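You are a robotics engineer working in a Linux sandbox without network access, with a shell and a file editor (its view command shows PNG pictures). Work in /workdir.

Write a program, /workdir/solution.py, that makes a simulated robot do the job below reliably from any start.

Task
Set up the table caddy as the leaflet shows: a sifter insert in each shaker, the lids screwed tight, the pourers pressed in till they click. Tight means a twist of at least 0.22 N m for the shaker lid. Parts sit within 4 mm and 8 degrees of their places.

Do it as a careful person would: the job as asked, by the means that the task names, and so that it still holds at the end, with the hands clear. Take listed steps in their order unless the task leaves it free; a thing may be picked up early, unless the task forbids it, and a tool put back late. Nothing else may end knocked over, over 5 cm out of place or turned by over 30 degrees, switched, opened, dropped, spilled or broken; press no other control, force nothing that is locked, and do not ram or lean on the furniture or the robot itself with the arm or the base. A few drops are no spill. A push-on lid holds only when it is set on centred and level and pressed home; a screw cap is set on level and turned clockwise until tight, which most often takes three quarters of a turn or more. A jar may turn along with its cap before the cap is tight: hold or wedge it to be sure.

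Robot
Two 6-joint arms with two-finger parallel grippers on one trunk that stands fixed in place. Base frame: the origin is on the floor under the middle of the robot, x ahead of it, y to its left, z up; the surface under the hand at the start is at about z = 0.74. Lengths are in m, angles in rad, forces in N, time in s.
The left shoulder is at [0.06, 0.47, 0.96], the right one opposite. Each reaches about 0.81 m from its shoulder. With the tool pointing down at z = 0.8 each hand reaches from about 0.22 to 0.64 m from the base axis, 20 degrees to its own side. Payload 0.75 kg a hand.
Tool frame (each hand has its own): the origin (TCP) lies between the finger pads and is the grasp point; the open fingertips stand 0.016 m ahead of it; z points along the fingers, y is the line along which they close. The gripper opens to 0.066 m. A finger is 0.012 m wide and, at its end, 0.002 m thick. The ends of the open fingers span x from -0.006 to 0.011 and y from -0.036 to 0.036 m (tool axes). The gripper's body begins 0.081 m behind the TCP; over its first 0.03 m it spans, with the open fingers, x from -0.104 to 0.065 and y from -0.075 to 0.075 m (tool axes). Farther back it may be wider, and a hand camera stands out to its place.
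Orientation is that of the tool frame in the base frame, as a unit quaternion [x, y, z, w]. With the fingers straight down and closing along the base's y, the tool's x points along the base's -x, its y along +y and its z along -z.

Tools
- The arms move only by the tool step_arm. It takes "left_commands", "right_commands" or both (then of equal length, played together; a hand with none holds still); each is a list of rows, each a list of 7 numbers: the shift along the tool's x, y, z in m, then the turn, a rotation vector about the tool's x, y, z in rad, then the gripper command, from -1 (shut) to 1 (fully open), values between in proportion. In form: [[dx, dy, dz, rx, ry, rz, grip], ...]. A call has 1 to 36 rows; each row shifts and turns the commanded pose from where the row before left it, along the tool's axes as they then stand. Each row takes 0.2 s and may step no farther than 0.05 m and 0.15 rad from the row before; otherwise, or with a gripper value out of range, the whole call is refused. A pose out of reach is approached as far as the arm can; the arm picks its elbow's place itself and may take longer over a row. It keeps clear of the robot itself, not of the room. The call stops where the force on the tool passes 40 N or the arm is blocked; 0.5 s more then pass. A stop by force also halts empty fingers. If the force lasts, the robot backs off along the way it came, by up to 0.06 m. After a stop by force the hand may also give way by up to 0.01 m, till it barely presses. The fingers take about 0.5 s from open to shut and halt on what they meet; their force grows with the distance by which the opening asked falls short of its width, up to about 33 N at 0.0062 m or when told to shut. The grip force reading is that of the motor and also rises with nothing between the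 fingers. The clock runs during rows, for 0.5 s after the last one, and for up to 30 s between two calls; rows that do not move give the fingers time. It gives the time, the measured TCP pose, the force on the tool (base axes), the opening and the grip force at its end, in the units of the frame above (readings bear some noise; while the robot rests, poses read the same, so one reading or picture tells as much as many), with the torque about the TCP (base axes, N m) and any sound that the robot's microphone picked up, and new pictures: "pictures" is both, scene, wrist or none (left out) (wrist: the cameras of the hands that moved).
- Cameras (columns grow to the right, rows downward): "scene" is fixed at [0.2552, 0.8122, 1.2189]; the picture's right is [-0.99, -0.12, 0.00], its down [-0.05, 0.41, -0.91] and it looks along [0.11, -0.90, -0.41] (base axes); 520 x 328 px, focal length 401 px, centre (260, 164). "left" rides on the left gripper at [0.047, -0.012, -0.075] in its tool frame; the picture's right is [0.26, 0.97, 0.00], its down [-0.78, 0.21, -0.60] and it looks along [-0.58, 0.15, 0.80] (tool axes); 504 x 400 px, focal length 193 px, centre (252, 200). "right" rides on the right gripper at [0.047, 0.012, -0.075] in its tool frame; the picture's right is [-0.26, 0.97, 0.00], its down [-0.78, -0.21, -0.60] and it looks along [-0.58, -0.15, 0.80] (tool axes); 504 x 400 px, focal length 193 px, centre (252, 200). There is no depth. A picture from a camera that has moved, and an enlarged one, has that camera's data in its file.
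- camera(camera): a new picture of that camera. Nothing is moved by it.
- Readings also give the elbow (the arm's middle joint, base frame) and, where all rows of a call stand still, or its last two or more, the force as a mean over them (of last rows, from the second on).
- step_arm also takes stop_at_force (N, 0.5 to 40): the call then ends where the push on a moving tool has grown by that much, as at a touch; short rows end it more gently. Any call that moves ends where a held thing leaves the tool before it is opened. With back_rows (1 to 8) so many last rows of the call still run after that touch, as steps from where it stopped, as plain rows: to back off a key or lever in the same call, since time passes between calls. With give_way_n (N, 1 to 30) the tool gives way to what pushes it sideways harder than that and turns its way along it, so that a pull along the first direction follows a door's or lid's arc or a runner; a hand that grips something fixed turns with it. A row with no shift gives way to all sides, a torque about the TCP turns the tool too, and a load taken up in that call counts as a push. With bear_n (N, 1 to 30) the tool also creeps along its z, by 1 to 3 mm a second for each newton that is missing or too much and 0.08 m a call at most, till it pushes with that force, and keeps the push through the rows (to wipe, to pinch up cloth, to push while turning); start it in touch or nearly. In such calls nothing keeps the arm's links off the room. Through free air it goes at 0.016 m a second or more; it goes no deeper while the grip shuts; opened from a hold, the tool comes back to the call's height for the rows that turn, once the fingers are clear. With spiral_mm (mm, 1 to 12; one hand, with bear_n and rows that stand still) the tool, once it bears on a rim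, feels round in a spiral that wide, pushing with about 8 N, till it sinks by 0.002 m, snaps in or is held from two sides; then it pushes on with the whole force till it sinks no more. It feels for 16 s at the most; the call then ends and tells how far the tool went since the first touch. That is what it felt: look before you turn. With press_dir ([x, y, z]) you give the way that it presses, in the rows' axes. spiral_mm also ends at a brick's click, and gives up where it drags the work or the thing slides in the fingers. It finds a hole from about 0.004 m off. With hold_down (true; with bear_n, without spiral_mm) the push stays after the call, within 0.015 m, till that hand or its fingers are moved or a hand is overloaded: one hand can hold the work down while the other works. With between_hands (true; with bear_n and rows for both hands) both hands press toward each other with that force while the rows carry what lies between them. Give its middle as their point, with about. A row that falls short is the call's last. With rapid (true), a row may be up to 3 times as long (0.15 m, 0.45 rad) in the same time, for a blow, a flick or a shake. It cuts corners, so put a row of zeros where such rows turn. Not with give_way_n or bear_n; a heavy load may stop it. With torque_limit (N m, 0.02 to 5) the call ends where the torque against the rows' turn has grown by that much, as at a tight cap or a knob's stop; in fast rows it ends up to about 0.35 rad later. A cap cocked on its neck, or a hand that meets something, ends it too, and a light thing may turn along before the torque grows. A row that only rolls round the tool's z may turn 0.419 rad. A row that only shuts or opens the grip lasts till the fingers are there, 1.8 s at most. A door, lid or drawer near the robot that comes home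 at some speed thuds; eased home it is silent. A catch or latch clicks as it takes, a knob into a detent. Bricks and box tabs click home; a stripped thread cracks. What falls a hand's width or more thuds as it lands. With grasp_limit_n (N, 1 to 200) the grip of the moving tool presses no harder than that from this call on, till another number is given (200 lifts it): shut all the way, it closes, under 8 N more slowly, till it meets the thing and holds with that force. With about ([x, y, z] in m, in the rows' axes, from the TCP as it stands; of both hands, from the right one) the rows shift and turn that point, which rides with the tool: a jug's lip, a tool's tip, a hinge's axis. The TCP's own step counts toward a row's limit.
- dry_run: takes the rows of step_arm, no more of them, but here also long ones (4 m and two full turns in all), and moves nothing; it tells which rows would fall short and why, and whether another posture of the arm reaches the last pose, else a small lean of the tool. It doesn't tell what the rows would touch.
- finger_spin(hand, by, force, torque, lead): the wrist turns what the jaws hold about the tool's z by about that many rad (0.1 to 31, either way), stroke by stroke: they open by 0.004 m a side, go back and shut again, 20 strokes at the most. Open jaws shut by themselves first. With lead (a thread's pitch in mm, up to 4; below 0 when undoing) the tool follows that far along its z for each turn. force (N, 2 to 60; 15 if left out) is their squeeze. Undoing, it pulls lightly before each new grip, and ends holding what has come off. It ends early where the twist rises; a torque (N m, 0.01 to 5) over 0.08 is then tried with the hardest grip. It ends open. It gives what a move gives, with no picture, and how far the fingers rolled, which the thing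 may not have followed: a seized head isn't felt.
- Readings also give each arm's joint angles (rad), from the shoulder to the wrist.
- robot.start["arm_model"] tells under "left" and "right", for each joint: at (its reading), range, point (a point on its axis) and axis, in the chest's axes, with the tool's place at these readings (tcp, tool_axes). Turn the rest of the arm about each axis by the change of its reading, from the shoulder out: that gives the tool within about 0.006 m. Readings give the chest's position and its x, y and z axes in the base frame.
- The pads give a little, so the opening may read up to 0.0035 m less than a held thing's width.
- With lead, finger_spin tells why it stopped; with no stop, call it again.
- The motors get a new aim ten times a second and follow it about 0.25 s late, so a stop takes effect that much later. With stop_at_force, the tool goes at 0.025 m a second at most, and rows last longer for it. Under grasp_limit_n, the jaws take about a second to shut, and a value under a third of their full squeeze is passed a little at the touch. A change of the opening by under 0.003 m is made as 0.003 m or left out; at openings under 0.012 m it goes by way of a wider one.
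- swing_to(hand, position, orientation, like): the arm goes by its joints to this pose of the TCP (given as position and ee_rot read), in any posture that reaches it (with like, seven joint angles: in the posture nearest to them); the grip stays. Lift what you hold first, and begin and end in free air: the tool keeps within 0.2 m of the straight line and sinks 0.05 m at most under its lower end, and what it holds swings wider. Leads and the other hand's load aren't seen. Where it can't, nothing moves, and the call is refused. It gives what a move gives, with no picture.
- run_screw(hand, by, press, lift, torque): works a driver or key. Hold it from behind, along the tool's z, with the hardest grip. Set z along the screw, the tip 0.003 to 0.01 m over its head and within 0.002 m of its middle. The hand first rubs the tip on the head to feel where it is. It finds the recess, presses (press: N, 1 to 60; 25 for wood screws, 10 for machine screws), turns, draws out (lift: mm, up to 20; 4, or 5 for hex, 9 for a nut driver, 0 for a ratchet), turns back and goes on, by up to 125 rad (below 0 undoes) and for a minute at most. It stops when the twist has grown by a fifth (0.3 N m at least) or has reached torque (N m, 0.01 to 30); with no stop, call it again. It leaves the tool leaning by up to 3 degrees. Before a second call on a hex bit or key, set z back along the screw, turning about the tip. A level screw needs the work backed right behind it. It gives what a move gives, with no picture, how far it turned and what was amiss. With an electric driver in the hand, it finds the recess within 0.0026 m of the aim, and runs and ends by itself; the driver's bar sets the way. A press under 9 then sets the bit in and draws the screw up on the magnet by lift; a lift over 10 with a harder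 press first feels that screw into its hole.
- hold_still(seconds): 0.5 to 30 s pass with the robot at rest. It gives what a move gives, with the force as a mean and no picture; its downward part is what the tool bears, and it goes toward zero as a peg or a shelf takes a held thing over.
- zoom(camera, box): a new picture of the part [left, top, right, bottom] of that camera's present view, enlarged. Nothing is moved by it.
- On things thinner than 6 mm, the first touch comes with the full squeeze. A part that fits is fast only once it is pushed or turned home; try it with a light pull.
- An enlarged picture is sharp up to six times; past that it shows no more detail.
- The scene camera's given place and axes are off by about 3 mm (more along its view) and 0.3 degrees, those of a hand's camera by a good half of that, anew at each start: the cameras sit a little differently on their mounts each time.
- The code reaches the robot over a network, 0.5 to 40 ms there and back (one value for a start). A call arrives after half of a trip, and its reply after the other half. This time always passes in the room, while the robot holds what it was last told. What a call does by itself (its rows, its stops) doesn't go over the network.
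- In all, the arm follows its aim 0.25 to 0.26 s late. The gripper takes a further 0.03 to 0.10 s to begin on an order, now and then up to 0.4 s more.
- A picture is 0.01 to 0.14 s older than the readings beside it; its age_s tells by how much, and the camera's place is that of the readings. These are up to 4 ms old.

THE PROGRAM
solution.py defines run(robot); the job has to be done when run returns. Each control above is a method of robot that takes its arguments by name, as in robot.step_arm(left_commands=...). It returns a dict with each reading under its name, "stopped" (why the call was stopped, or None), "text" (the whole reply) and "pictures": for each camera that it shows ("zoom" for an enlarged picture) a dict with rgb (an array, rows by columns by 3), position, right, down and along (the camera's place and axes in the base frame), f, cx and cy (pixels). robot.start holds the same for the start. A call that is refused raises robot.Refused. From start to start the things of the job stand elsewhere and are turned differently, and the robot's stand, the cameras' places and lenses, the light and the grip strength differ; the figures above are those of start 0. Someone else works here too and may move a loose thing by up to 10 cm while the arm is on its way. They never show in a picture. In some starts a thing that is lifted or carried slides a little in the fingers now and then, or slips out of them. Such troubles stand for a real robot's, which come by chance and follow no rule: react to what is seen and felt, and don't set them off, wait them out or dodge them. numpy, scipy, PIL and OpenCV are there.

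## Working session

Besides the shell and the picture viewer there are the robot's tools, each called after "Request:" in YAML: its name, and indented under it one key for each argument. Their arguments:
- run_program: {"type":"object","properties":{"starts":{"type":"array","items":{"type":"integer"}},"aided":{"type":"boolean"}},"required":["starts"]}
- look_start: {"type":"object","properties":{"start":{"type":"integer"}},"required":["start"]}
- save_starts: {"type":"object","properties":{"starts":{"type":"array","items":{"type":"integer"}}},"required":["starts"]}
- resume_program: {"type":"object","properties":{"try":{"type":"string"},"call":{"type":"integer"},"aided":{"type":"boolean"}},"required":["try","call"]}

Start 0 reads:
time: 0.0
left_position: [0.3861, 0.1572, 0.9724]
left_ee_rot: [0.002, 1.0, 0.006, -0.005]
left_ft_force: [-0.6, 0.0, 0.0]
left_torque: [-0.02, 0.03, 0.03]
left_finger_gap: 0.0659
left_finger_force: 0.0
left_joint angles: [0.764, 0.351, 0.0, 1.384, 0.0, 1.422, 0.761]
left_elbow: [0.1751, 0.36, 1.221]
right_position: [0.3224, -0.144, 1.0318]
right_ee_rot: [-0.003, 1.0, -0.005, -0.004]
right_ft_force: [-0.3, 0.1, 1.2]
right_torque: [0.01, 0.03, 0.0]
right_finger_gap: 0.0659
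right_finger_force: 0.0
right_joint angles: [0.892, 0.211, 0.0, 1.389, 0.002, 1.553, 0.887]
right_elbow: [0.1361, -0.3761, 1.241]
chest position: [-0.0001, -0.0001, 0.9602]
chest axes: [[1.0, 0.0004, 0.0], [-0.0004, 1.0, 0.0], [0.0, 0.0, 1.0]]
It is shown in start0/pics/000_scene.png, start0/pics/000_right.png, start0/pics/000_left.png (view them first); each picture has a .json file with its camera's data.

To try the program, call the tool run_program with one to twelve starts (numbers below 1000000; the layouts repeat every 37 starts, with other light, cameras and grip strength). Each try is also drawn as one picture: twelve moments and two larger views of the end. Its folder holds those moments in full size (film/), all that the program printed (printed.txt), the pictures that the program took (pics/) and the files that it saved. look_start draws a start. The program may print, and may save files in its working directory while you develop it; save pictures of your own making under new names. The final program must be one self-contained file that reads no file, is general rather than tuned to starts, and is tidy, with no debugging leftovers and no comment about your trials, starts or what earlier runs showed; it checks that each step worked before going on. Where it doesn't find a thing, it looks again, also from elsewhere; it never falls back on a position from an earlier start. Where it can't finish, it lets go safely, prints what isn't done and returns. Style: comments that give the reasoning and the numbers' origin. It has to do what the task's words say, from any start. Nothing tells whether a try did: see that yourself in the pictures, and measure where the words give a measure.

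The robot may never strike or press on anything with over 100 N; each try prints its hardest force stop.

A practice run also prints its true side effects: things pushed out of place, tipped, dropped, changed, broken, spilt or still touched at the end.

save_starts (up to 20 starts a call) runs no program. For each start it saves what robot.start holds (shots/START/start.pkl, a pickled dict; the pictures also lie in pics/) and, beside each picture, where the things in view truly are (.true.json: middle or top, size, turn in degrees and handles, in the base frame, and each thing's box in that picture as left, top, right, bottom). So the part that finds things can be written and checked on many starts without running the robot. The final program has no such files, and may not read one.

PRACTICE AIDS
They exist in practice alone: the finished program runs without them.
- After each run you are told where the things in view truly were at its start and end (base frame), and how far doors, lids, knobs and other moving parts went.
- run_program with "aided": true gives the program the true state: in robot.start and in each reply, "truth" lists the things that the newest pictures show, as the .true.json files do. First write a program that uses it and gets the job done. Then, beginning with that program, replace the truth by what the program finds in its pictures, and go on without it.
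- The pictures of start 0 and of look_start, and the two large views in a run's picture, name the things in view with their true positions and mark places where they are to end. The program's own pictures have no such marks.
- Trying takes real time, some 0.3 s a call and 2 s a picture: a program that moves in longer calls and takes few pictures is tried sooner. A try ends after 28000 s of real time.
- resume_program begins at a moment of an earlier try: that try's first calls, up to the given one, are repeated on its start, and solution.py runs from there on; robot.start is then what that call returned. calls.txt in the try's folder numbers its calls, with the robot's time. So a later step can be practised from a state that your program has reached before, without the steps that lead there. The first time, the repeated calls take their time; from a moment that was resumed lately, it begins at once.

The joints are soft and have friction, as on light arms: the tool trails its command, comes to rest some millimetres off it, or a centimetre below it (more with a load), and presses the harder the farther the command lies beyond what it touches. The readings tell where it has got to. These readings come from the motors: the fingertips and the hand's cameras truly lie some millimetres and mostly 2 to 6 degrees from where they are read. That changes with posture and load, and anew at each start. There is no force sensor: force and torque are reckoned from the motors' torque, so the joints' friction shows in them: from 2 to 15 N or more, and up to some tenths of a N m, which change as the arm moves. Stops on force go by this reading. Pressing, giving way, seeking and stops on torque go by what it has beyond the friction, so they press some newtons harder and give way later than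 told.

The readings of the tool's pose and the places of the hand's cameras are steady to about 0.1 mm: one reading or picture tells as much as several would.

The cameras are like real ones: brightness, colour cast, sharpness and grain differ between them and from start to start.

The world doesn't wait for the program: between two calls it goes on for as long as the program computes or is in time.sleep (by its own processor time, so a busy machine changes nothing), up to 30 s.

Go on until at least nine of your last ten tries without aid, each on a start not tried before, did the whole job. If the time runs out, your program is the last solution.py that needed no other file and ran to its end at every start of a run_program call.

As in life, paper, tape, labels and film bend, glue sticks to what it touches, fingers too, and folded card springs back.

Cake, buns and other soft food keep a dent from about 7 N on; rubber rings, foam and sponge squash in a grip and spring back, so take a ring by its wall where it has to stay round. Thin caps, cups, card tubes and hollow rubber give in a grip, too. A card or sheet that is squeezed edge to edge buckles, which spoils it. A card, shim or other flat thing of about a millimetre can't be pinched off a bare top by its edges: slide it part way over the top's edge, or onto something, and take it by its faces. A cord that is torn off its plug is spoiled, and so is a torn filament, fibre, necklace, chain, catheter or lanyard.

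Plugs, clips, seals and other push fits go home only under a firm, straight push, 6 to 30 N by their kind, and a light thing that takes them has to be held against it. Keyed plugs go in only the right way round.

```bash
cd /workdir; ls -laR . | head -50; cat start0/pics/*.json; nproc; free -g; python3 -c "import cv2, scipy, numpy; print(cv2.__version__, scipy.__version__, numpy.__version__)"; pip list 2>/dev/null
```

```text
.:
total 16
drwxr-xr-x  4 agent agent 4096 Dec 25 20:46 .
drwxr-xr-x 22 root  root  4096 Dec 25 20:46 ..
drwxr-xr-x  2 agent agent 4096 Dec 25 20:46 pics
drwxr-xr-x  3 agent agent 4096 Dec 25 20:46 start0

./pics:
total 8
drwxr-xr-x 2 agent agent 4096 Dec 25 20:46 .
drwxr-xr-x 4 agent agent 4096 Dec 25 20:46 ..

./start0:
total 12
drwxr-xr-x 3 agent agent 4096 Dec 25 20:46 .
drwxr-xr-x 4 agent agent 4096 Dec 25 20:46 ..
drwxr-xr-x 2 agent agent 4096 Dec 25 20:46 pics

./start0/pics:
total 884
drwxr-xr-x 2 agent agent   4096 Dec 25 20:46 .
drwxr-xr-x 3 agent agent   4096 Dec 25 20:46 ..
-rw-r--r-- 1 agent agent    197 Jan  1  1970 000_left.json
-rw-r--r-- 1 agent agent 285758 Jan  1  1970 000_left.png
-rw-r--r-- 1 agent agent    201 Jan  1  1970 000_right.json
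-rw-r--r-- 1 agent agent 313756 Jan  1  1970 000_right.png
-rw-r--r-- 1 agent agent    198 Jan  1  1970 000_scene.json
-rw-r--r-- 1 agent agent 278742 Jan  1  1970 000_scene.png
{"position": [0.3403, 0.1437, 1.0477], "right": [-0.2521, 0.9676, 0.0142], "down": [0.7823, 0.1952, 0.5915], "along": [0.5695, 0.1603, -0.8062], "f": 193.2, "cx": 252.0, "cy": 200.0, "age_s": 0.03}{"position": [0.2751, -0.1311, 1.1084], "right": [0.2514, 0.9678, -0.0108], "down": [0.7813, -0.1964, 0.5924], "along": [0.5712, -0.1574, -0.8056], "f": 193.2, "cx": 252.0, "cy": 200.0, "age_s": 0.028}{"position": [0.2552, 0.8122, 1.2189], "right": [-0.9928, -0.1195, 0.0], "down": [-0.0494, 0.4106, -0.9105], "along": [0.1088, -0.904, -0.4135], "f": 401.0, "cx": 260.0, "cy": 164.0, "age_s": 0.082}2
               total        used        free      shared  buff/cache   available
Mem:               3           0           3           0           0           3
Swap:              0           0           0
4.12.0 1.16.1 2.3.5
```

View /workdir/start0/pics/000_scene.png

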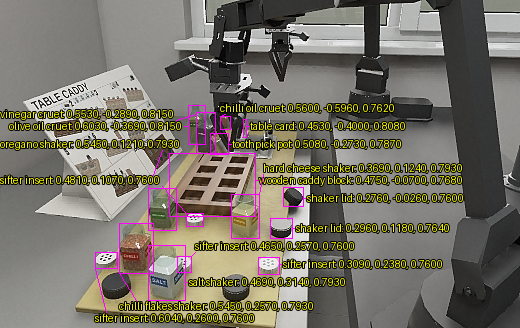

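View /workdir/start0/pics/000_right.png

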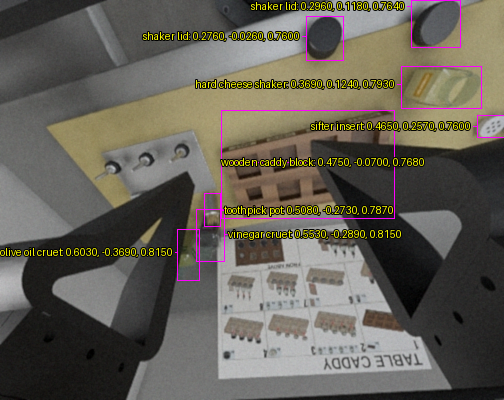

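View /workdir/start0/pics/000_left.png

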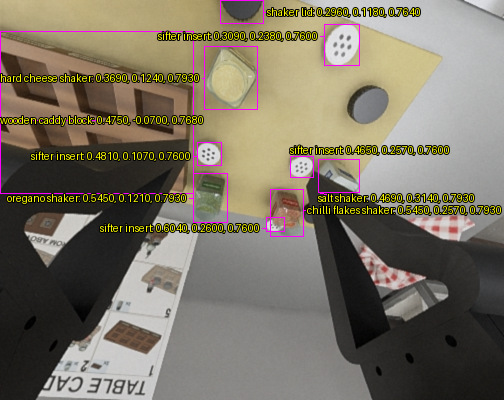

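Request:
save_starts:
  starts: [0,1,2,3,4,5,6,7,8,9,10,11,12,13,14,15,16,17,18,19]

```text
shots/0: start.pkl, pics/000_scene.true.json, pics/000_right.true.json, pics/000_left.true.json
shots/1: start.pkl, pics/000_scene.true.json, pics/000_right.true.json, pics/000_left.true.json
shots/2: start.pkl, pics/000_scene.true.json, pics/000_right.true.json, pics/000_left.true.json
shots/3: start.pkl, pics/000_scene.true.json, pics/000_right.true.json, pics/000_left.true.json
shots/4: start.pkl, pics/000_scene.true.json, pics/000_right.true.json, pics/000_left.true.json
shots/5: start.pkl, pics/000_scene.true.json, pics/000_right.true.json, pics/000_left.true.json
shots/6: start.pkl, pics/000_scene.true.json, pics/000_right.true.json, pics/000_left.true.json
shots/7: start.pkl, pics/000_scene.true.json, pics/000_right.true.json, pics/000_left.true.json
shots/8: start.pkl, pics/000_scene.true.json, pics/000_right.true.json, pics/000_left.true.json
shots/9: start.pkl, pics/000_scene.true.json, pics/000_right.true.json, pics/000_left.true.json
shots/10: start.pkl, pics/000_scene.true.json, pics/000_right.true.json, pics/000_left.true.json
shots/11: start.pkl, pics/000_scene.true.json, pics/000_right.true.json, pics/000_left.true.json
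shots/12: start.pkl, pics/000_scene.true.json, pics/000_right.true.json, pics/000_left.true.json
shots/13: start.pkl, pics/000_scene.true.json, pics/000_right.true.json, pics/000_left.true.json
shots/14: start.pkl, pics/000_scene.true.json, pics/000_right.true.json, pics/000_left.true.json
shots/15: start.pkl, pics/000_scene.true.json, pics/000_right.true.json, pics/000_left.true.json
shots/16: start.pkl, pics/000_scene.true.json, pics/000_right.true.json, pics/000_left.true.json
shots/17: start.pkl, pics/000_scene.true.json, pics/000_right.true.json, pics/000_left.true.json
shots/18: start.pkl, pics/000_scene.true.json, pics/000_right.true.json, pics/000_left.true.json
shots/19: start.pkl, pics/000_scene.true.json, pics/000_right.true.json, pics/000_left.true.json
```

```bash
cd /workdir; ls -R shots | head -30; ls pics | head
```

```text
shots:
0
1
10
11
12
13
14
15
16
17
18
19
2
3
4
5
6
7
8
9

shots/0:
pics
start.pkl

shots/0/pics:
000_left.json
000_left.png
000_left.true.json
```

Request:
save_starts:
  starts: [20,21,22,23,24,25,26,27,28,29,30,31,32,33,34,35,36]

```text
shots/20: start.pkl, pics/000_scene.true.json, pics/000_right.true.json, pics/000_left.true.json
shots/21: start.pkl, pics/000_scene.true.json, pics/000_right.true.json, pics/000_left.true.json
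shots/22: start.pkl, pics/000_scene.true.json, pics/000_right.true.json, pics/000_left.true.json
shots/23: start.pkl, pics/000_scene.true.json, pics/000_right.true.json, pics/000_left.true.json
shots/24: start.pkl, pics/000_scene.true.json, pics/000_right.true.json, pics/000_left.true.json
shots/25: start.pkl, pics/000_scene.true.json, pics/000_right.true.json, pics/000_left.true.json
shots/26: start.pkl, pics/000_scene.true.json, pics/000_right.true.json, pics/000_left.true.json
shots/27: start.pkl, pics/000_scene.true.json, pics/000_right.true.json, pics/000_left.true.json
shots/28: start.pkl, pics/000_scene.true.json, pics/000_right.true.json, pics/000_left.true.json
shots/29: start.pkl, pics/000_scene.true.json, pics/000_right.true.json, pics/000_left.true.json
shots/30: start.pkl, pics/000_scene.true.json, pics/000_right.true.json, pics/000_left.true.json
shots/31: start.pkl, pics/000_scene.true.json, pics/000_right.true.json, pics/000_left.true.json
shots/32: start.pkl, pics/000_scene.true.json, pics/000_right.true.json, pics/000_left.true.json
shots/33: start.pkl, pics/000_scene.true.json, pics/000_right.true.json, pics/000_left.true.json
shots/34: start.pkl, pics/000_scene.true.json, pics/000_right.true.json, pics/000_left.true.json
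shots/35: start.pkl, pics/000_scene.true.json, pics/000_right.true.json, pics/000_left.true.json
shots/36: start.pkl, pics/000_scene.true.json, pics/000_right.true.json, pics/000_left.true.json
```

```bash
cd /workdir; ls shots/0/pics; cat shots/0/pics/000_scene.true.json; echo; cat shots/0/pics/000_right.true.json; echo; python3 -c "
import pickle
s=pickle.load(open('shots/0/start.pkl','rb'))
for k,v in s.items():
    if k=='pictures':
        for c,p in v.items(): print(c,{a:(b if a!='rgb' else b.shape) for a,b in p.items()})
    else: print(k,repr(v))
"
```

```text
000_left.json
000_left.png
000_left.true.json
000_right.json
000_right.png
000_right.true.json
000_scene.json
000_scene.png
000_scene.true.json
{"time_s": 0.0, "things": [{"name": "wooden caddy block", "centre": [0.475, -0.07, 0.768], "size": [0.29, 0.16, 0.028], "yaw": -90.0, "tilt": 0, "foot_top_z": [0.754, 0.782], "box": [169, 153, 255, 216]}, {"name": "chilli flakes shaker", "centre": [0.545, 0.257, 0.793], "size": [0.045, 0.045, 0.078], "yaw": -90.0, "tilt": 0, "foot_top_z": [0.754, 0.832], "box": [119, 223, 153, 273]}, {"name": "sifter insert", "centre": [0.465, 0.257, 0.76], "size": [0.036, 0.036, 0.013], "yaw": -90.0, "tilt": 0, "foot_top_z": [0.754, 0.767], "box": [177, 256, 191, 272]}, {"name": "oregano shaker", "centre": [0.545, 0.121, 0.793], "size": [0.045, 0.045, 0.078], "yaw": -90.0, "tilt": 0, "foot_top_z": [0.754, 0.832], "box": [148, 188, 176, 230]}, {"name": "sifter insert", "centre": [0.481, 0.107, 0.76], "size": [0.036, 0.036, 0.013], "yaw": 2.0, "tilt": 0, "foot_top_z": [0.754, 0.767], "box": [186, 213, 203, 226]}, {"name": "hard cheese shaker", "centre": [0.369, 0.124, 0.793], "size": [0.045, 0.045, 0.078], "yaw": -110.0, "tilt": 0, "foot_top_z": [0.754, 0.832], "box": [231, 194, 259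, 238]}, {"name": "sifter insert", "centre": [0.309, 0.238, 0.76], "size": [0.036, 0.036, 0.013], "yaw": 98.0, "tilt": 0, "foot_top_z": [0.754, 0.767], "box": [258, 257, 279, 274]}, {"name": "salt shaker", "centre": [0.469, 0.314, 0.793], "size": [0.045, 0.045, 0.078], "yaw": 168.0, "tilt": 0, "foot_top_z": [0.754, 0.832], "box": [148, 245, 185, 300]}, {"name": "sifter insert", "centre": [0.604, 0.26, 0.76], "size": [0.036, 0.036, 0.013], "yaw": 99.0, "tilt": 0, "foot_top_z": [0.754, 0.767], "box": [95, 252, 117, 268]}, {"name": "olive oil cruet", "centre": [0.603, -0.369, 0.815], "size": [0.045, 0.045, 0.122], "yaw": 180.0, "tilt": 0, "foot_top_z": [0.754, 0.876], "box": [188, 105, 205, 144]}, {"name": "chilli oil cruet", "centre": [0.56, -0.596, 0.762], "size": [0.045, 0.045, 0.122], "yaw": -91.0, "tilt": 90, "foot_top_z": [0.74, 0.785], "box": [220, 116, 230, 129]}, {"name": "vinegar cruet", "centre": [0.553, -0.289, 0.815], "size": [0.045, 0.045, 0.122], "yaw": 76.0, "tilt": 0, "foot_top_z": [0.754, 0.876], "box": [196, 112, 215, 153]}, {"name": "toothpick pot", "centre": [0.508, -0.273, 0.787], "size": [0.03, 0.03, 0.062], "yaw": -31.0, "tilt": 31, "foot_top_z": [0.75, 0.825], "box": [210, 133, 228, 154]}, {"name": "table card", "centre": [0.453, -0.4, 0.808], "size": [0.056, 0.002, 0.1], "yaw": -90.0, "tilt": 2, "foot_top_z": [0.758, 0.858], "box": [243, 119, 246, 137]}, {"name": "shaker lid", "centre": [0.296, 0.118, 0.764], "size": [0.046, 0.046, 0.02], "yaw": -103.0, "tilt": 0, "foot_top_z": [0.754, 0.774], "box": [270, 218, 292, 238]}, {"name": "shaker lid", "centre": [0.276, -0.026, 0.76], "size": [0.046, 0.046, 0.02], "yaw": 131.0, "tilt": 31, "foot_top_z": [0.735, 0.786], "box": [283, 187, 303, 206]}]}
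{"time_s": 0.0, "things": [{"name": "wooden caddy block", "centre": [0.475, -0.07, 0.768], "size": [0.29, 0.16, 0.028], "yaw": -90.0, "tilt": 0, "foot_top_z": [0.754, 0.782], "box": [221, 110, 394, 218]}, {"name": "chilli flakes shaker", "centre": [0.545, 0.257, 0.793], "size": [0.045, 0.045, 0.078], "yaw": -90.0, "tilt": 0, "foot_top_z": [0.754, 0.832]}, {"name": "sifter insert", "centre": [0.465, 0.257, 0.76], "size": [0.036, 0.036, 0.013], "yaw": -90.0, "tilt": 0, "foot_top_z": [0.754, 0.767], "box": [477, 115, 504, 137]}, {"name": "oregano shaker", "centre": [0.545, 0.121, 0.793], "size": [0.045, 0.045, 0.078], "yaw": -90.0, "tilt": 0, "foot_top_z": [0.754, 0.832]}, {"name": "sifter insert", "centre": [0.481, 0.107, 0.76], "size": [0.036, 0.036, 0.013], "yaw": 2.0, "tilt": 0, "foot_top_z": [0.754, 0.767]}, {"name": "hard cheese shaker", "centre": [0.369, 0.124, 0.793], "size": [0.045, 0.045, 0.078], "yaw": -110.0, "tilt": 0, "foot_top_z": [0.754, 0.832], "box": [401, 66, 481, 108]}, {"name": "sifter insert", "centre": [0.309, 0.238, 0.76], "size": [0.036, 0.036, 0.013], "yaw": 98.0, "tilt": 0, "foot_top_z": [0.754, 0.767]}, {"name": "salt shaker", "centre": [0.469, 0.314, 0.793], "size": [0.045, 0.045, 0.078], "yaw": 168.0, "tilt": 0, "foot_top_z": [0.754, 0.832]}, {"name": "sifter insert", "centre": [0.604, 0.26, 0.76], "size": [0.036, 0.036, 0.013], "yaw": 99.0, "tilt": 0, "foot_top_z": [0.754, 0.767]}, {"name": "olive oil cruet", "centre": [0.603, -0.369, 0.815], "size": [0.045, 0.045, 0.122], "yaw": 180.0, "tilt": 0, "foot_top_z": [0.754, 0.876], "box": [177, 229, 199, 280]}, {"name": "chilli oil cruet", "centre": [0.56, -0.596, 0.762], "size": [0.045, 0.045, 0.122], "yaw": -91.0, "tilt": 90, "foot_top_z": [0.74, 0.785]}, {"name": "vinegar cruet", "centre": [0.553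, -0.289, 0.815], "size": [0.045, 0.045, 0.122], "yaw": 76.0, "tilt": 0, "foot_top_z": [0.754, 0.876], "box": [196, 209, 224, 261]}, {"name": "toothpick pot", "centre": [0.508, -0.273, 0.787], "size": [0.03, 0.03, 0.062], "yaw": -31.0, "tilt": 31, "foot_top_z": [0.75, 0.825], "box": [204, 193, 220, 226]}, {"name": "table card", "centre": [0.453, -0.4, 0.808], "size": [0.056, 0.002, 0.1], "yaw": -90.0, "tilt": 2, "foot_top_z": [0.758, 0.858]}, {"name": "shaker lid", "centre": [0.296, 0.118, 0.764], "size": [0.046, 0.046, 0.02], "yaw": -103.0, "tilt": 0, "foot_top_z": [0.754, 0.774], "box": [411, 0, 460, 47]}, {"name": "shaker lid", "centre": [0.276, -0.026, 0.76], "size": [0.046, 0.046, 0.02], "yaw": 131.0, "tilt": 31, "foot_top_z": [0.735, 0.786], "box": [306, 16, 343, 60]}]}
stopped None
text 'time: 0.0\nleft_position: [0.3861, 0.1572, 0.9724]\nleft_ee_rot: [0.002, 1.0, 0.006, -0.005]\nleft_ft_force: [-0.6, 0.0, 0.0]\nleft_torque: [-0.02, 0.03, 0.03]\nleft_finger_gap: 0.0659\nleft_finger_force: 0.0\nleft_joint angles: [0.764, 0.351, 0.0, 1.384, 0.0, 1.422, 0.761]\nleft_elbow: [0.1751, 0.36, 1.221]\nright_position: [0.3224, -0.144, 1.0318]\nright_ee_rot: [-0.003, 1.0, -0.005, -0.004]\nright_ft_force: [-0.3, 0.1, 1.2]\nright_torque: [0.01, 0.03, 0.0]\nright_finger_gap: 0.0659\nright_finger_force: 0.0\nright_joint angles: [0.892, 0.211, 0.0, 1.389, 0.002, 1.553, 0.887]\nright_elbow: [0.1361, -0.3761, 1.241]\nchest position: [-0.0001, -0.0001, 0.9602]\nchest axes: [[1.0, 0.0004, 0.0], [-0.0004, 1.0, 0.0], [0.0, 0.0, 1.0]]'
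time 0.0
left_position [0.3861, 0.1572, 0.9724]
left_ee_rot [0.002, 1.0, 0.006, -0.005]
left_ft_force [-0.6, 0.0, 0.0]
left_torque [-0.02, 0.03, 0.03]
left_finger_gap 0.0659
left_finger_force 0.0
left_joint angles [0.764, 0.351, 0.0, 1.384, 0.0, 1.422, 0.761]
left_elbow [0.1751, 0.36, 1.221]
right_position [0.3224, -0.144, 1.0318]
right_ee_rot [-0.003, 1.0, -0.005, -0.004]
right_ft_force [-0.3, 0.1, 1.2]
right_torque [0.01, 0.03, 0.0]
right_finger_gap 0.0659
right_finger_force 0.0
right_joint angles [0.892, 0.211, 0.0, 1.389, 0.002, 1.553, 0.887]
right_elbow [0.1361, -0.3761, 1.241]
chest position [-0.0001, -0.0001, 0.9602]
chest axes [[1.0, 0.0004, 0.0], [-0.0004, 1.0, 0.0], [0.0, 0.0, 1.0]]
scene {'position': array([0.2552, 0.8122, 1.2189]), 'right': array([-0.9928, -0.1195,  0.    ]), 'down': array([-0.0494,  0.4106, -0.9105]), 'along': array([ 0.1088, -0.904 , -0.4135]), 'f': 401.0, 'cx': 260.0, 'cy': 164.0, 'age_s': 0.082, 'rgb': (328, 520, 3)}
right {'position': array([ 0.2751, -0.1311,  1.1084]), 'right': array([ 0.2514,  0.9678, -0.0108]), 'down': array([ 0.7813, -0.1964,  0.5924]), 'along': array([ 0.5712, -0.1574, -0.8056]), 'f': 193.2, 'cx': 252.0, 'cy': 200.0, 'age_s': 0.028, 'rgb': (400, 504, 3)}
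left {'position': array([0.3403, 0.1437, 1.0477]), 'right': array([-0.2521,  0.9676,  0.0142]), 'down': array([0.7823, 0.1952, 0.5915]), 'along': array([ 0.5695,  0.1603, -0.8062]), 'f': 193.2, 'cx': 252.0, 'cy': 200.0, 'age_s': 0.03, 'rgb': (400, 504, 3)}
arm_model {'left': {'at': [0.76498, 0.35151, 0.0, 1.38317, -0.00035, 1.42297, 0.76079], 'range': [[-3.05433, 3.05433], [-1.81514, 1.22173], [0.0, 0.0], [0.03491, 3.10669], [-3.05433, 3.05433], [-1.8326, 2.19911], [-3.05433, 3.05433]], 'point': [[0.06, 0.47, -0.048], [0.06, 0.47, 0.0], [0.06, 0.47, 0.0], [0.1749, 0.3597, 0.2611], [0.3172, 0.2231, 0.2285], [0.3884, 0.1548, 0.2122], [0.3872, 0.156, 0.1074]], 'axis': [[0.0, 0.0, -1.0], [0.6926, 0.7214, 0.0], [0.0, 0.0, 0.0], [0.6926, 0.7214, 0.0], [-0.7117, 0.6833, 0.1632], [0.6926, 0.7213, 0.0003], [0.0114, -0.0114, 0.9999]], 'slides': [False, False, False, False, False, False, False], 'tcp': [0.3862, 0.157, 0.0125], 'tool_axes': [[-0.9999, 0.0034, 0.0107], [0.0036, 0.9999, 0.0114], [-0.0106, 0.0114, -0.9999]]}, 'right': {'at': [0.89256, 0.21153, 0.0, 1.38998, 0.0014, 1.55404, 0.88663], 'range': [[-3.05433, 3.05433], [-1.81514, 1.22173], [0.0, 0.0], [0.03491, 3.10669], [-3.05433, 3.05433], [-1.8326, 2.19911], [-3.05433, 3.05433]], 'point': [[0.06, -0.47, -0.048], [0.06, -0.47, 0.0], [0.06, -0.47, 0.0], [0.136, -0.3756, 0.2808], [0.2615, -0.22, 0.2747], [0.3242, -0.1421, 0.2716], [0.3231, -0.1432, 0.1669]], 'axis': [[0.0, 0.0, 1.0], [-0.7787, 0.6274, 0.0], [0.0, 0.0, 0.0], [-0.7787, 0.6274, 0.0], [0.6271, 0.7783, -0.0307], [-0.7787, 0.6275, 0.0015], [-0.0099, -0.0099, -0.9999]], 'slides': [False, False, False, False, False, False, False], 'tcp': [0.3223, -0.1441, 0.0719], 'tool_axes': [[-0.9999, -0.0051, 0.0091], [-0.0052, 0.9999, -0.0099], [-0.0091, -0.0099, -0.9999]]}}
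```

```bash
cd /workdir; cat > lst.py <<'E'
import json,sys
for s in map(int,sys.argv[1:]):
    T={}
    for c in ['scene','left','right']:
        for t in json.load(open(f'shots/{s}/pics/000_{c}.true.json'))['things']:
            T[(t['name'],tuple(t['centre']))]=t
    print('--',s)
    for k,t in sorted(T.items()):
        print('%-26s'%t['name'],t['centre'],t['size'],t['yaw'],t['tilt'],{a:b for a,b in t.items() if a not in('name','centre','size','yaw','tilt','box')})
E
python3 lst.py 0 1 2 3 4
python3 -c "
from PIL import Image
ims=[Image.open(f'shots/{i}/pics/000_scene.png') for i in range(12)]
W=Image.new('RGB',(520*3,328*4))
for i,m in enumerate(ims): W.paste(m,(520*(i%3),328*(i//3)))
W.save('m.png')
"
```

```text
-- 0
chilli flakes shaker       [0.545, 0.257, 0.793] [0.045, 0.045, 0.078] -90.0 0 {'foot_top_z': [0.754, 0.832]}
chilli oil cruet           [0.56, -0.596, 0.762] [0.045, 0.045, 0.122] -91.0 90 {'foot_top_z': [0.74, 0.785]}
hard cheese shaker         [0.369, 0.124, 0.793] [0.045, 0.045, 0.078] -110.0 0 {'foot_top_z': [0.754, 0.832]}
olive oil cruet            [0.603, -0.369, 0.815] [0.045, 0.045, 0.122] 180.0 0 {'foot_top_z': [0.754, 0.876]}
oregano shaker             [0.545, 0.121, 0.793] [0.045, 0.045, 0.078] -90.0 0 {'foot_top_z': [0.754, 0.832]}
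salt shaker                [0.469, 0.314, 0.793] [0.045, 0.045, 0.078] 168.0 0 {'foot_top_z': [0.754, 0.832]}
shaker lid                 [0.276, -0.026, 0.76] [0.046, 0.046, 0.02] 131.0 31 {'foot_top_z': [0.735, 0.786]}
shaker lid                 [0.296, 0.118, 0.764] [0.046, 0.046, 0.02] -103.0 0 {'foot_top_z': [0.754, 0.774]}
sifter insert              [0.309, 0.238, 0.76] [0.036, 0.036, 0.013] 98.0 0 {'foot_top_z': [0.754, 0.767]}
sifter insert              [0.465, 0.257, 0.76] [0.036, 0.036, 0.013] -90.0 0 {'foot_top_z': [0.754, 0.767]}
sifter insert              [0.481, 0.107, 0.76] [0.036, 0.036, 0.013] 2.0 0 {'foot_top_z': [0.754, 0.767]}
sifter insert              [0.604, 0.26, 0.76] [0.036, 0.036, 0.013] 99.0 0 {'foot_top_z': [0.754, 0.767]}
table card                 [0.453, -0.4, 0.808] [0.056, 0.002, 0.1] -90.0 2 {'foot_top_z': [0.758, 0.858]}
toothpick pot              [0.508, -0.273, 0.787] [0.03, 0.03, 0.062] -31.0 31 {'foot_top_z': [0.75, 0.825]}
vinegar cruet              [0.553, -0.289, 0.815] [0.045, 0.045, 0.122] 76.0 0 {'foot_top_z': [0.754, 0.876]}
wooden caddy block         [0.475, -0.07, 0.768] [0.29, 0.16, 0.028] -90.0 0 {'foot_top_z': [0.754, 0.782]}
-- 1
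chilli flakes shaker       [0.453, 0.246, 0.793] [0.045, 0.045, 0.078] 81.0 0 {'foot_top_z': [0.754, 0.832]}
chilli oil cruet           [0.31, -0.253, 0.815] [0.045, 0.045, 0.122] 15.0 0 {'foot_top_z': [0.754, 0.876]}
hard cheese shaker         [0.545, 0.375, 0.793] [0.045, 0.045, 0.078] -90.0 0 {'foot_top_z': [0.754, 0.832]}
olive oil cruet            [0.558, -0.347, 0.815] [0.045, 0.045, 0.122] 13.0 0 {'foot_top_z': [0.754, 0.876]}
oregano shaker             [0.545, 0.171, 0.793] [0.045, 0.045, 0.078] -90.0 0 {'foot_top_z': [0.754, 0.832]}
salt shaker                [0.522, 0.235, 0.793] [0.045, 0.045, 0.078] 172.0 0 {'foot_top_z': [0.754, 0.832]}
shaker lid                 [0.309, 0.431, 0.759] [0.046, 0.046, 0.02] -138.0 27 {'foot_top_z': [0.736, 0.783]}
shaker lid                 [0.385, 0.171, 0.764] [0.046, 0.046, 0.02] -90.0 0 {'foot_top_z': [0.754, 0.774]}
sifter insert              [0.315, 0.309, 0.76] [0.036, 0.036, 0.013] -60.0 0 {'foot_top_z': [0.754, 0.767]}
sifter insert              [0.447, 0.312, 0.76] [0.036, 0.036, 0.013] 169.0 0 {'foot_top_z': [0.754, 0.767]}
sifter insert              [0.465, 0.171, 0.76] [0.036, 0.036, 0.013] -90.0 0 {'foot_top_z': [0.754, 0.767]}
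sifter insert              [0.465, 0.375, 0.76] [0.036, 0.036, 0.013] -90.0 0 {'foot_top_z': [0.754, 0.767]}
table card                 [0.453, -0.35, 0.808] [0.056, 0.002, 0.1] -90.0 2 {'foot_top_z': [0.758, 0.858]}
toothpick pot              [0.427, -0.272, 0.789] [0.03, 0.03, 0.062] -145.0 0 {'foot_top_z': [0.758, 0.82]}
vinegar cruet              [0.404, -0.443, 0.815] [0.045, 0.045, 0.122] 134.0 0 {'foot_top_z': [0.754, 0.876]}
wooden caddy block         [0.349, -0.021, 0.768] [0.29, 0.16, 0.028] -96.0 0 {'foot_top_z': [0.754, 0.782]}
-- 2
chilli flakes shaker       [0.545, 0.307, 0.793] [0.045, 0.045, 0.078] -90.0 0 {'foot_top_z': [0.754, 0.832]}
chilli oil cruet           [0.46, -0.443, 0.815] [0.045, 0.045, 0.122] -169.0 0 {'foot_top_z': [0.754, 0.876]}
hard cheese shaker         [0.545, 0.375, 0.793] [0.045, 0.045, 0.078] -90.0 0 {'foot_top_z': [0.754, 0.832]}
olive oil cruet            [0.562, -0.187, 0.815] [0.045, 0.045, 0.122] 129.0 0 {'foot_top_z': [0.754, 0.876]}
oregano shaker             [0.545, 0.171, 0.793] [0.045, 0.045, 0.078] -90.0 0 {'foot_top_z': [0.754, 0.832]}
salt shaker                [0.653, 0.261, 0.762] [0.045, 0.045, 0.078] 0.0 90 {'foot_top_z': [0.74, 0.785]}
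shaker lid                 [0.332, 0.319, 0.764] [0.046, 0.046, 0.02] 7.0 0 {'foot_top_z': [0.754, 0.774]}
shaker lid                 [0.385, 0.171, 0.764] [0.046, 0.046, 0.02] -90.0 0 {'foot_top_z': [0.754, 0.774]}
sifter insert              [0.383, 0.235, 0.76] [0.036, 0.036, 0.013] -67.0 0 {'foot_top_z': [0.754, 0.767]}
sifter insert              [0.465, 0.171, 0.76] [0.036, 0.036, 0.013] -90.0 0 {'foot_top_z': [0.754, 0.767]}
sifter insert              [0.465, 0.307, 0.76] [0.036, 0.036, 0.013] -90.0 0 {'foot_top_z': [0.754, 0.767]}
sifter insert              [0.465, 0.375, 0.76] [0.036, 0.036, 0.013] -90.0 0 {'foot_top_z': [0.754, 0.767]}
table card                 [0.453, -0.35, 0.808] [0.056, 0.002, 0.1] -90.0 2 {'foot_top_z': [0.758, 0.858]}
toothpick pot              [0.324, -0.403, 0.785] [0.03, 0.03, 0.062] -41.0 0 {'foot_top_z': [0.754, 0.816]}
vinegar cruet              [0.286, -0.323, 0.815] [0.045, 0.045, 0.122] 33.0 0 {'foot_top_z': [0.754, 0.876]}
wooden caddy block         [0.45, 0.028, 0.768] [0.29, 0.16, 0.028] -5.0 0 {'foot_top_z': [0.754, 0.782]}
-- 3
chilli flakes shaker       [0.622, 0.314, 0.793] [0.045, 0.045, 0.078] -89.0 0 {'foot_top_z': [0.754, 0.832]}
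chilli oil cruet           [0.376, -0.256, 0.815] [0.045, 0.045, 0.122] 162.0 0 {'foot_top_z': [0.754, 0.876]}
hard cheese shaker         [0.402, 0.206, 0.793] [0.045, 0.045, 0.078] -89.0 0 {'foot_top_z': [0.754, 0.832]}
olive oil cruet            [0.47, -0.55, 0.768] [0.045, 0.045, 0.122] -179.0 90 {'foot_top_z': [0.736, 0.8]}
oregano shaker             [0.625, 0.178, 0.793] [0.045, 0.045, 0.078] -89.0 0 {'foot_top_z': [0.754, 0.832]}
salt shaker                [0.399, 0.312, 0.793] [0.045, 0.045, 0.078] -143.0 0 {'foot_top_z': [0.754, 0.832]}
shaker lid                 [0.383, 0.073, 0.764] [0.046, 0.046, 0.02] -166.0 0 {'foot_top_z': [0.754, 0.774]}
shaker lid                 [0.48, 0.241, 0.764] [0.046, 0.046, 0.02] -48.0 0 {'foot_top_z': [0.754, 0.774]}
sifter insert              [0.427, 0.149, 0.76] [0.036, 0.036, 0.013] 77.0 0 {'foot_top_z': [0.754, 0.767]}
sifter insert              [0.542, 0.313, 0.76] [0.036, 0.036, 0.013] -89.0 0 {'foot_top_z': [0.754, 0.767]}
sifter insert              [0.545, 0.177, 0.76] [0.036, 0.036, 0.013] -89.0 0 {'foot_top_z': [0.754, 0.767]}
sifter insert              [0.691, 0.261, 0.754] [0.036, 0.036, 0.013] -15.0 50 {'foot_top_z': [0.734, 0.775]}
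table card                 [0.541, -0.344, 0.808] [0.056, 0.002, 0.1] -89.0 2 {'foot_top_z': [0.758, 0.858]}
toothpick pot              [0.663, -0.399, 0.785] [0.03, 0.03, 0.062] -126.0 0 {'foot_top_z': [0.754, 0.816]}
vinegar cruet              [0.799, -0.312, 0.762] [0.045, 0.045, 0.122] 2.0 90 {'foot_top_z': [0.74, 0.785]}
wooden caddy block         [0.558, -0.014, 0.768] [0.29, 0.16, 0.028] -89.0 0 {'foot_top_z': [0.754, 0.782]}
-- 4
chilli flakes shaker       [0.545, 0.307, 0.793] [0.045, 0.045, 0.078] -90.0 0 {'foot_top_z': [0.754, 0.832]}
chilli oil cruet           [0.697, -0.235, 0.762] [0.045, 0.045, 0.122] -76.0 90 {'foot_top_z': [0.74, 0.785]}
hard cheese shaker         [0.513, 0.389, 0.793] [0.045, 0.045, 0.078] -16.0 0 {'foot_top_z': [0.754, 0.832]}
olive oil cruet            [0.537, -0.425, 0.815] [0.045, 0.045, 0.122] -24.0 0 {'foot_top_z': [0.754, 0.876]}
oregano shaker             [0.545, 0.171, 0.793] [0.045, 0.045, 0.078] -90.0 0 {'foot_top_z': [0.754, 0.832]}
salt shaker                [0.545, 0.239, 0.793] [0.045, 0.045, 0.078] -90.0 0 {'foot_top_z': [0.754, 0.832]}
shaker lid                 [0.313, 0.19, 0.764] [0.046, 0.046, 0.02] 150.0 0 {'foot_top_z': [0.754, 0.774]}
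shaker lid                 [0.385, 0.171, 0.764] [0.046, 0.046, 0.02] -90.0 0 {'foot_top_z': [0.754, 0.774]}
sifter insert              [0.275, 0.289, 0.754] [0.036, 0.036, 0.013] 165.0 44 {'foot_top_z': [0.734, 0.773]}
sifter insert              [0.372, 0.353, 0.76] [0.036, 0.036, 0.013] 31.0 0 {'foot_top_z': [0.754, 0.767]}
sifter insert              [0.446, 0.203, 0.76] [0.036, 0.036, 0.013] 21.0 0 {'foot_top_z': [0.754, 0.767]}
sifter insert              [0.487, 0.309, 0.76] [0.036, 0.036, 0.013] -3.0 0 {'foot_top_z': [0.754, 0.767]}
table card                 [0.453, -0.35, 0.808] [0.056, 0.002, 0.1] -90.0 2 {'foot_top_z': [0.758, 0.858]}
toothpick pot              [0.417, -0.455, 0.785] [0.03, 0.03, 0.062] -107.0 0 {'foot_top_z': [0.754, 0.816]}
vinegar cruet              [0.541, -0.217, 0.815] [0.045, 0.045, 0.122] -16.0 0 {'foot_top_z': [0.754, 0.876]}
wooden caddy block         [0.475, -0.02, 0.768] [0.29, 0.16, 0.028] -90.0 0 {'foot_top_z': [0.754, 0.782]}
```

View /workdir/m.png

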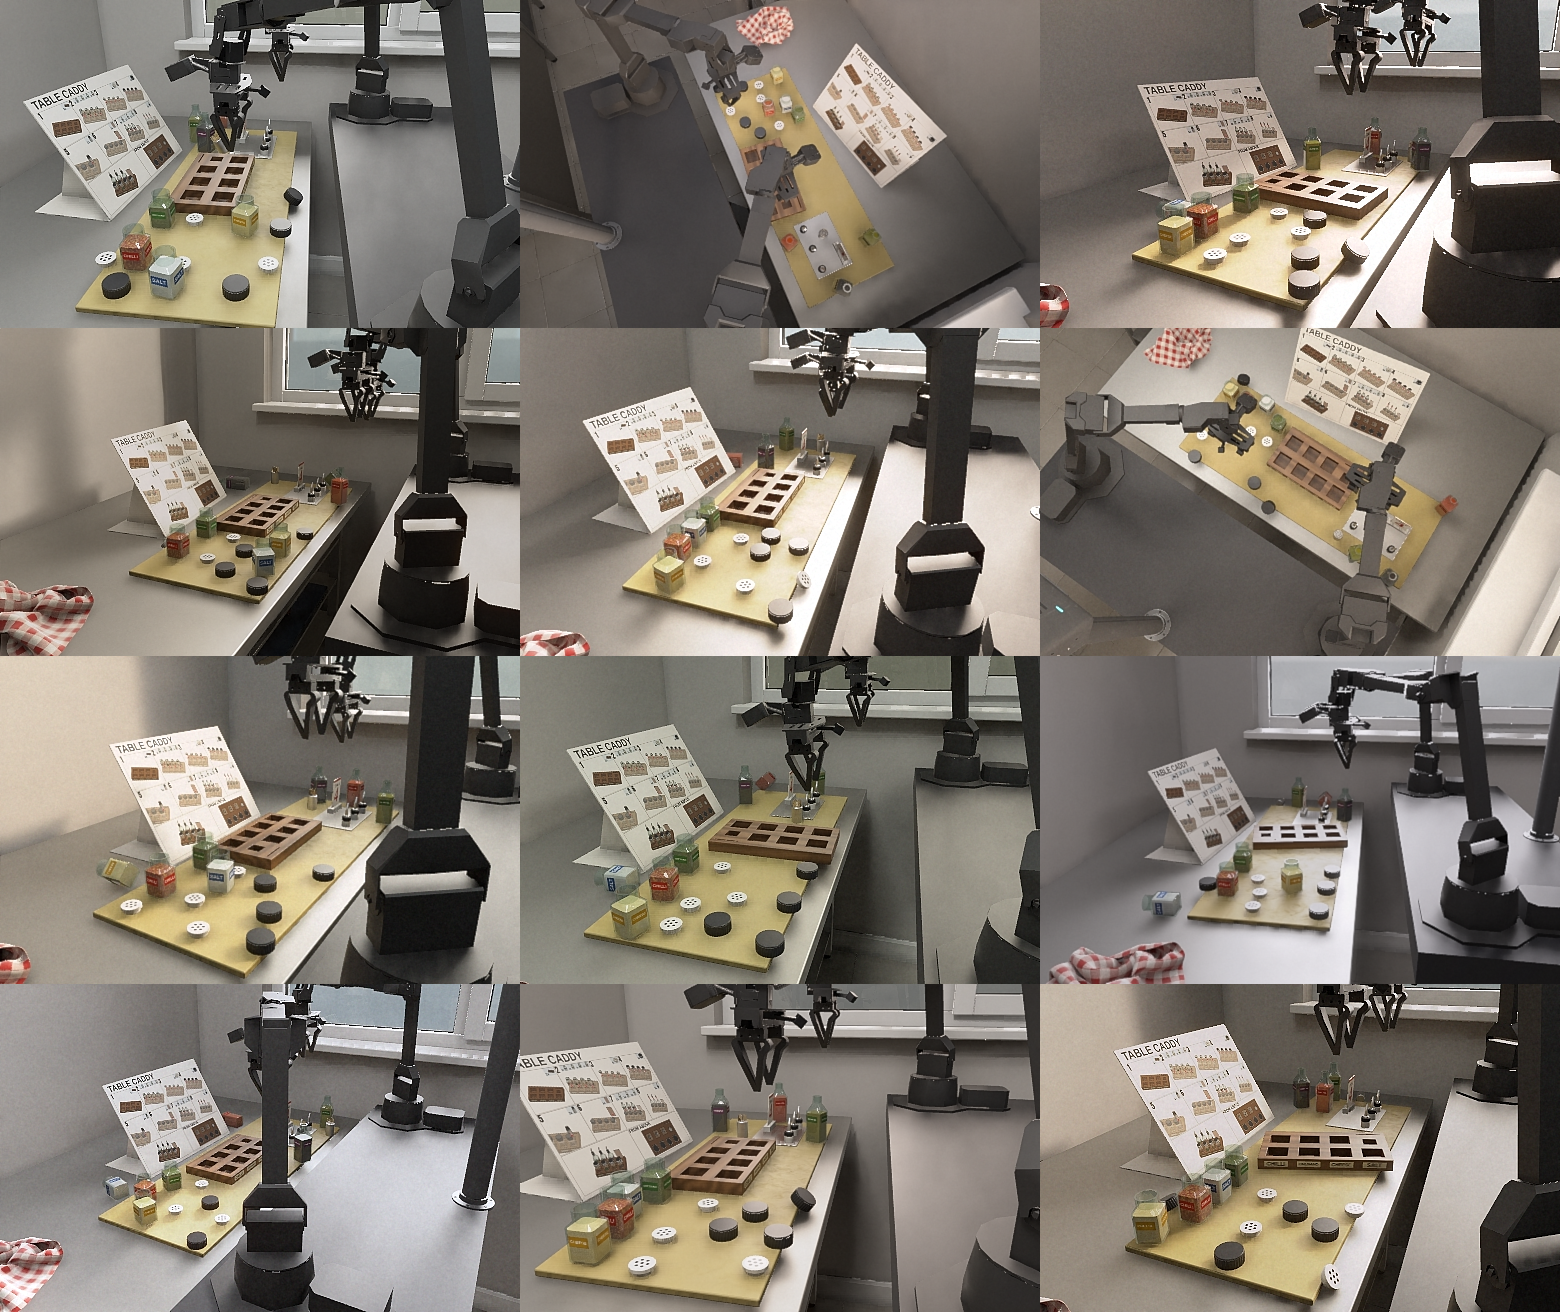

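```bash
cd /workdir; cat > lst2.py <<'E'
import json,sys
ab={'chilli flakes shaker':'chi','chilli oil cruet':'cOil','hard cheese shaker':'che','olive oil cruet':'oOil','oregano shaker':'ore','salt shaker':'salt','shaker lid':'L','sifter insert':'I','table card':'card','toothpick pot':'tp','vinegar cruet':'vin','wooden caddy block':'CAD'}
for s in range(37):
    T={}
    for c in ['scene','left','right']:
        for t in json.load(open(f'shots/{s}/pics/000_{c}.true.json'))['things']:
            T[(t['name'],tuple(t['centre']))]=t
    o=[]
    for k,t in sorted(T.items()):
        n=ab.get(t['name'],t['name'])
        if n in('CAD',) : o.insert(0,'CAD(%.2f,%.2f,y%d)'%(t['centre'][0],t['centre'][1],t['yaw']))
        elif n=='card': o.append('card(%.2f,%.2f,y%d,t%d)'%(t['centre'][0],t['centre'][1],t['yaw'],t['tilt']))
        elif t['tilt']>3 or t['foot_top_z'][0]<0.75 or t['foot_top_z'][0]>0.756: o.append('%s(%.2f,%.2f,z%.3f,t%d)'%(n,t['centre'][0],t['centre'][1],t['foot_top_z'][0],t['tilt']))
    print(s,len(T),' '.join(o))
E
python3 lst2.py
cat > solution.py <<'E'
import numpy as np
from PIL import Image
def run(robot):
    print([a for a in dir(robot) if not a.startswith('_')])
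    r=robot.zoom(camera='scene',box=[20,60,200,220])
    print(r['text'])
    print({k:(v if k!='rgb' else v.shape) for k,v in r['pictures']['zoom'].items()})
    robot.zoom(camera='scene',box=[20,60,110,140])
    robot.zoom(camera='scene',box=[90,60,180,140])
    robot.zoom(camera='scene',box=[50,125,140,205])
    robot.zoom(camera='scene',box=[110,110,200,190])
    robot.zoom(camera='right',box=[210,220,440,390])
    robot.zoom(camera='right',box=[80,110,220,220])
    robot.zoom(camera='scene',box=[180,100,290,190])
E
```

```text
0 16 CAD(0.47,-0.07,y-90) cOil(0.56,-0.60,z0.740,t90) L(0.28,-0.03,z0.735,t31) card(0.45,-0.40,y-90,t2) tp(0.51,-0.27,z0.750,t31)
1 16 CAD(0.35,-0.02,y-96) L(0.31,0.43,z0.736,t27) card(0.45,-0.35,y-90,t2) tp(0.43,-0.27,z0.758,t0)
2 16 CAD(0.45,0.03,y-5) salt(0.65,0.26,z0.740,t90) card(0.45,-0.35,y-90,t2)
3 16 CAD(0.56,-0.01,y-89) oOil(0.47,-0.55,z0.736,t90) I(0.69,0.26,z0.734,t50) card(0.54,-0.34,y-89,t2) vin(0.80,-0.31,z0.740,t90)
4 16 CAD(0.47,-0.02,y-90) cOil(0.70,-0.23,z0.740,t90) I(0.28,0.29,z0.734,t44) card(0.45,-0.35,y-90,t2)
5 16 CAD(0.47,-0.12,y-90) L(0.28,-0.06,z0.738,t33) card(0.45,-0.45,y-90,t2)
6 16 CAD(0.50,-0.03,y92) che(0.67,0.30,z0.736,t90) card(0.45,-0.35,y-90,t2)
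7 16 CAD(0.50,-0.01,y2) cOil(0.69,-0.55,z0.736,t90) salt(0.76,0.26,z0.740,t90) card(0.55,-0.35,y-90,t2)
8 16 CAD(0.48,-0.08,y13) cOil(0.44,-0.54,z0.736,t90) salt(0.72,0.39,z0.740,t90) card(0.50,-0.35,y-90,t2) tp(0.63,-0.51,z0.734,t90)
9 16 CAD(0.47,-0.07,y-90) cOil(0.69,-0.37,z0.740,t90) salt(0.67,0.25,z0.740,t90) I(0.61,0.19,z0.734,t45) card(0.45,-0.40,y-90,t2)
10 16 CAD(0.53,-0.07,y-90) card(0.50,-0.40,y-90,t2)
11 16 CAD(0.42,-0.07,y-160) I(0.28,0.32,z0.734,t49) card(0.45,-0.40,y-90,t2) tp(0.46,-0.56,z0.737,t90)
12 16 CAD(0.51,-0.09,y-5) L(0.38,0.18,z0.735,t34) card(0.55,-0.35,y-90,t2)
13 16 CAD(0.53,-0.04,y-90) L(0.33,0.03,z0.735,t33) card(0.50,-0.35,y-90,t2)
14 16 CAD(0.47,-0.12,y-90) oOil(0.59,-0.67,z0.740,t90) I(0.61,0.23,z0.731,t48) card(0.45,-0.45,y-90,t2)
15 16 CAD(0.47,-0.02,y-90) oOil(0.70,-0.33,z0.740,t90) L(0.62,0.28,z0.736,t28) card(0.45,-0.35,y-90,t2)
16 16 CAD(0.49,-0.04,y100) cOil(0.71,-0.27,z0.740,t90) I(0.27,0.15,z0.732,t39) card(0.45,-0.35,y-90,t2)
17 16 CAD(0.47,-0.03,y92) L(0.28,0.05,z0.738,t33) I(0.61,0.37,z0.731,t46) card(0.45,-0.35,y-90,t2)
18 16 CAD(0.47,-0.12,y-90) I(0.28,0.16,z0.734,t47) card(0.45,-0.45,y-90,t2)
19 16 CAD(0.47,-0.02,y-90) L(0.28,-0.04,z0.735,t34) card(0.45,-0.35,y-90,t2)
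20 16 CAD(0.44,-0.05,y0) card(0.50,-0.35,y-90,t2) tp(0.44,-0.51,z0.734,t90) vin(0.66,-0.56,z0.740,t90)
21 16 CAD(0.47,-0.02,y-90) che(0.68,0.32,z0.740,t90) card(0.45,-0.35,y-90,t2)
22 16 CAD(0.46,-0.05,y89) cOil(0.58,-0.56,z0.740,t90) I(0.62,0.28,z0.735,t40) card(0.45,-0.35,y-90,t2)
23 16 CAD(0.53,-0.02,y-90) I(0.33,0.29,z0.734,t54) card(0.50,-0.35,y-90,t2)
24 16 CAD(0.53,-0.02,y-90) oOil(0.44,-0.57,z0.740,t90) card(0.50,-0.35,y-90,t2) vin(0.75,-0.37,z0.740,t90)
25 16 CAD(0.45,-0.03,y178) che(0.67,0.37,z0.736,t90) L(0.27,0.17,z0.736,t28) card(0.45,-0.35,y-90,t2) vin(0.53,-0.56,z0.740,t90)
26 16 CAD(0.47,-0.02,y-90) che(0.66,0.27,z0.740,t90) I(0.28,0.15,z0.734,t49) card(0.45,-0.35,y-90,t2)
27 16 CAD(0.53,-0.07,y-90) oOil(0.48,-0.60,z0.736,t90) L(0.32,0.21,z0.736,t27) card(0.50,-0.40,y-90,t2) tp(0.70,-0.40,z0.734,t90)
28 16 CAD(0.53,-0.12,y-90) cOil(0.76,-0.36,z0.740,t90) card(0.50,-0.45,y-90,t2) tp(0.70,-0.50,z0.734,t90) vin(0.56,-0.66,z0.740,t90)
29 16 CAD(0.44,-0.03,y-160) vin(0.70,-0.34,z0.740,t90)
30 16 CAD(0.47,-0.07,y-90) L(0.27,0.27,z0.738,t27) card(0.45,-0.40,y-90,t2)
31 16 CAD(0.47,-0.12,y-90) che(0.68,0.14,z0.740,t90) oOil(0.70,-0.51,z0.740,t90) card(0.45,-0.45,y-90,t2)
32 16 CAD(0.47,-0.02,y-90) card(0.45,-0.35,y-90,t2)
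33 16 CAD(0.57,-0.02,y-90) L(0.37,-0.13,z0.736,t27) card(0.55,-0.35,y-90,t2)
34 16 CAD(0.47,-0.02,y-90) cOil(0.70,-0.43,z0.740,t90) che(0.66,0.30,z0.740,t90) card(0.45,-0.35,y-90,t2) tp(0.46,-0.22,z0.758,t0)
35 16 CAD(0.47,-0.02,y-90) card(0.45,-0.35,y-90,t2) tp(0.53,-0.24,z0.748,t90) vin(0.70,-0.32,z0.740,t90)
36 16 CAD(0.47,-0.02,y-90) cOil(0.71,-0.50,z0.740,t90) oOil(0.37,-0.56,z0.740,t90) I(0.61,0.33,z0.734,t44) I(0.61,0.40,z0.732,t45) card(0.45,-0.35,y-90,t2)
```

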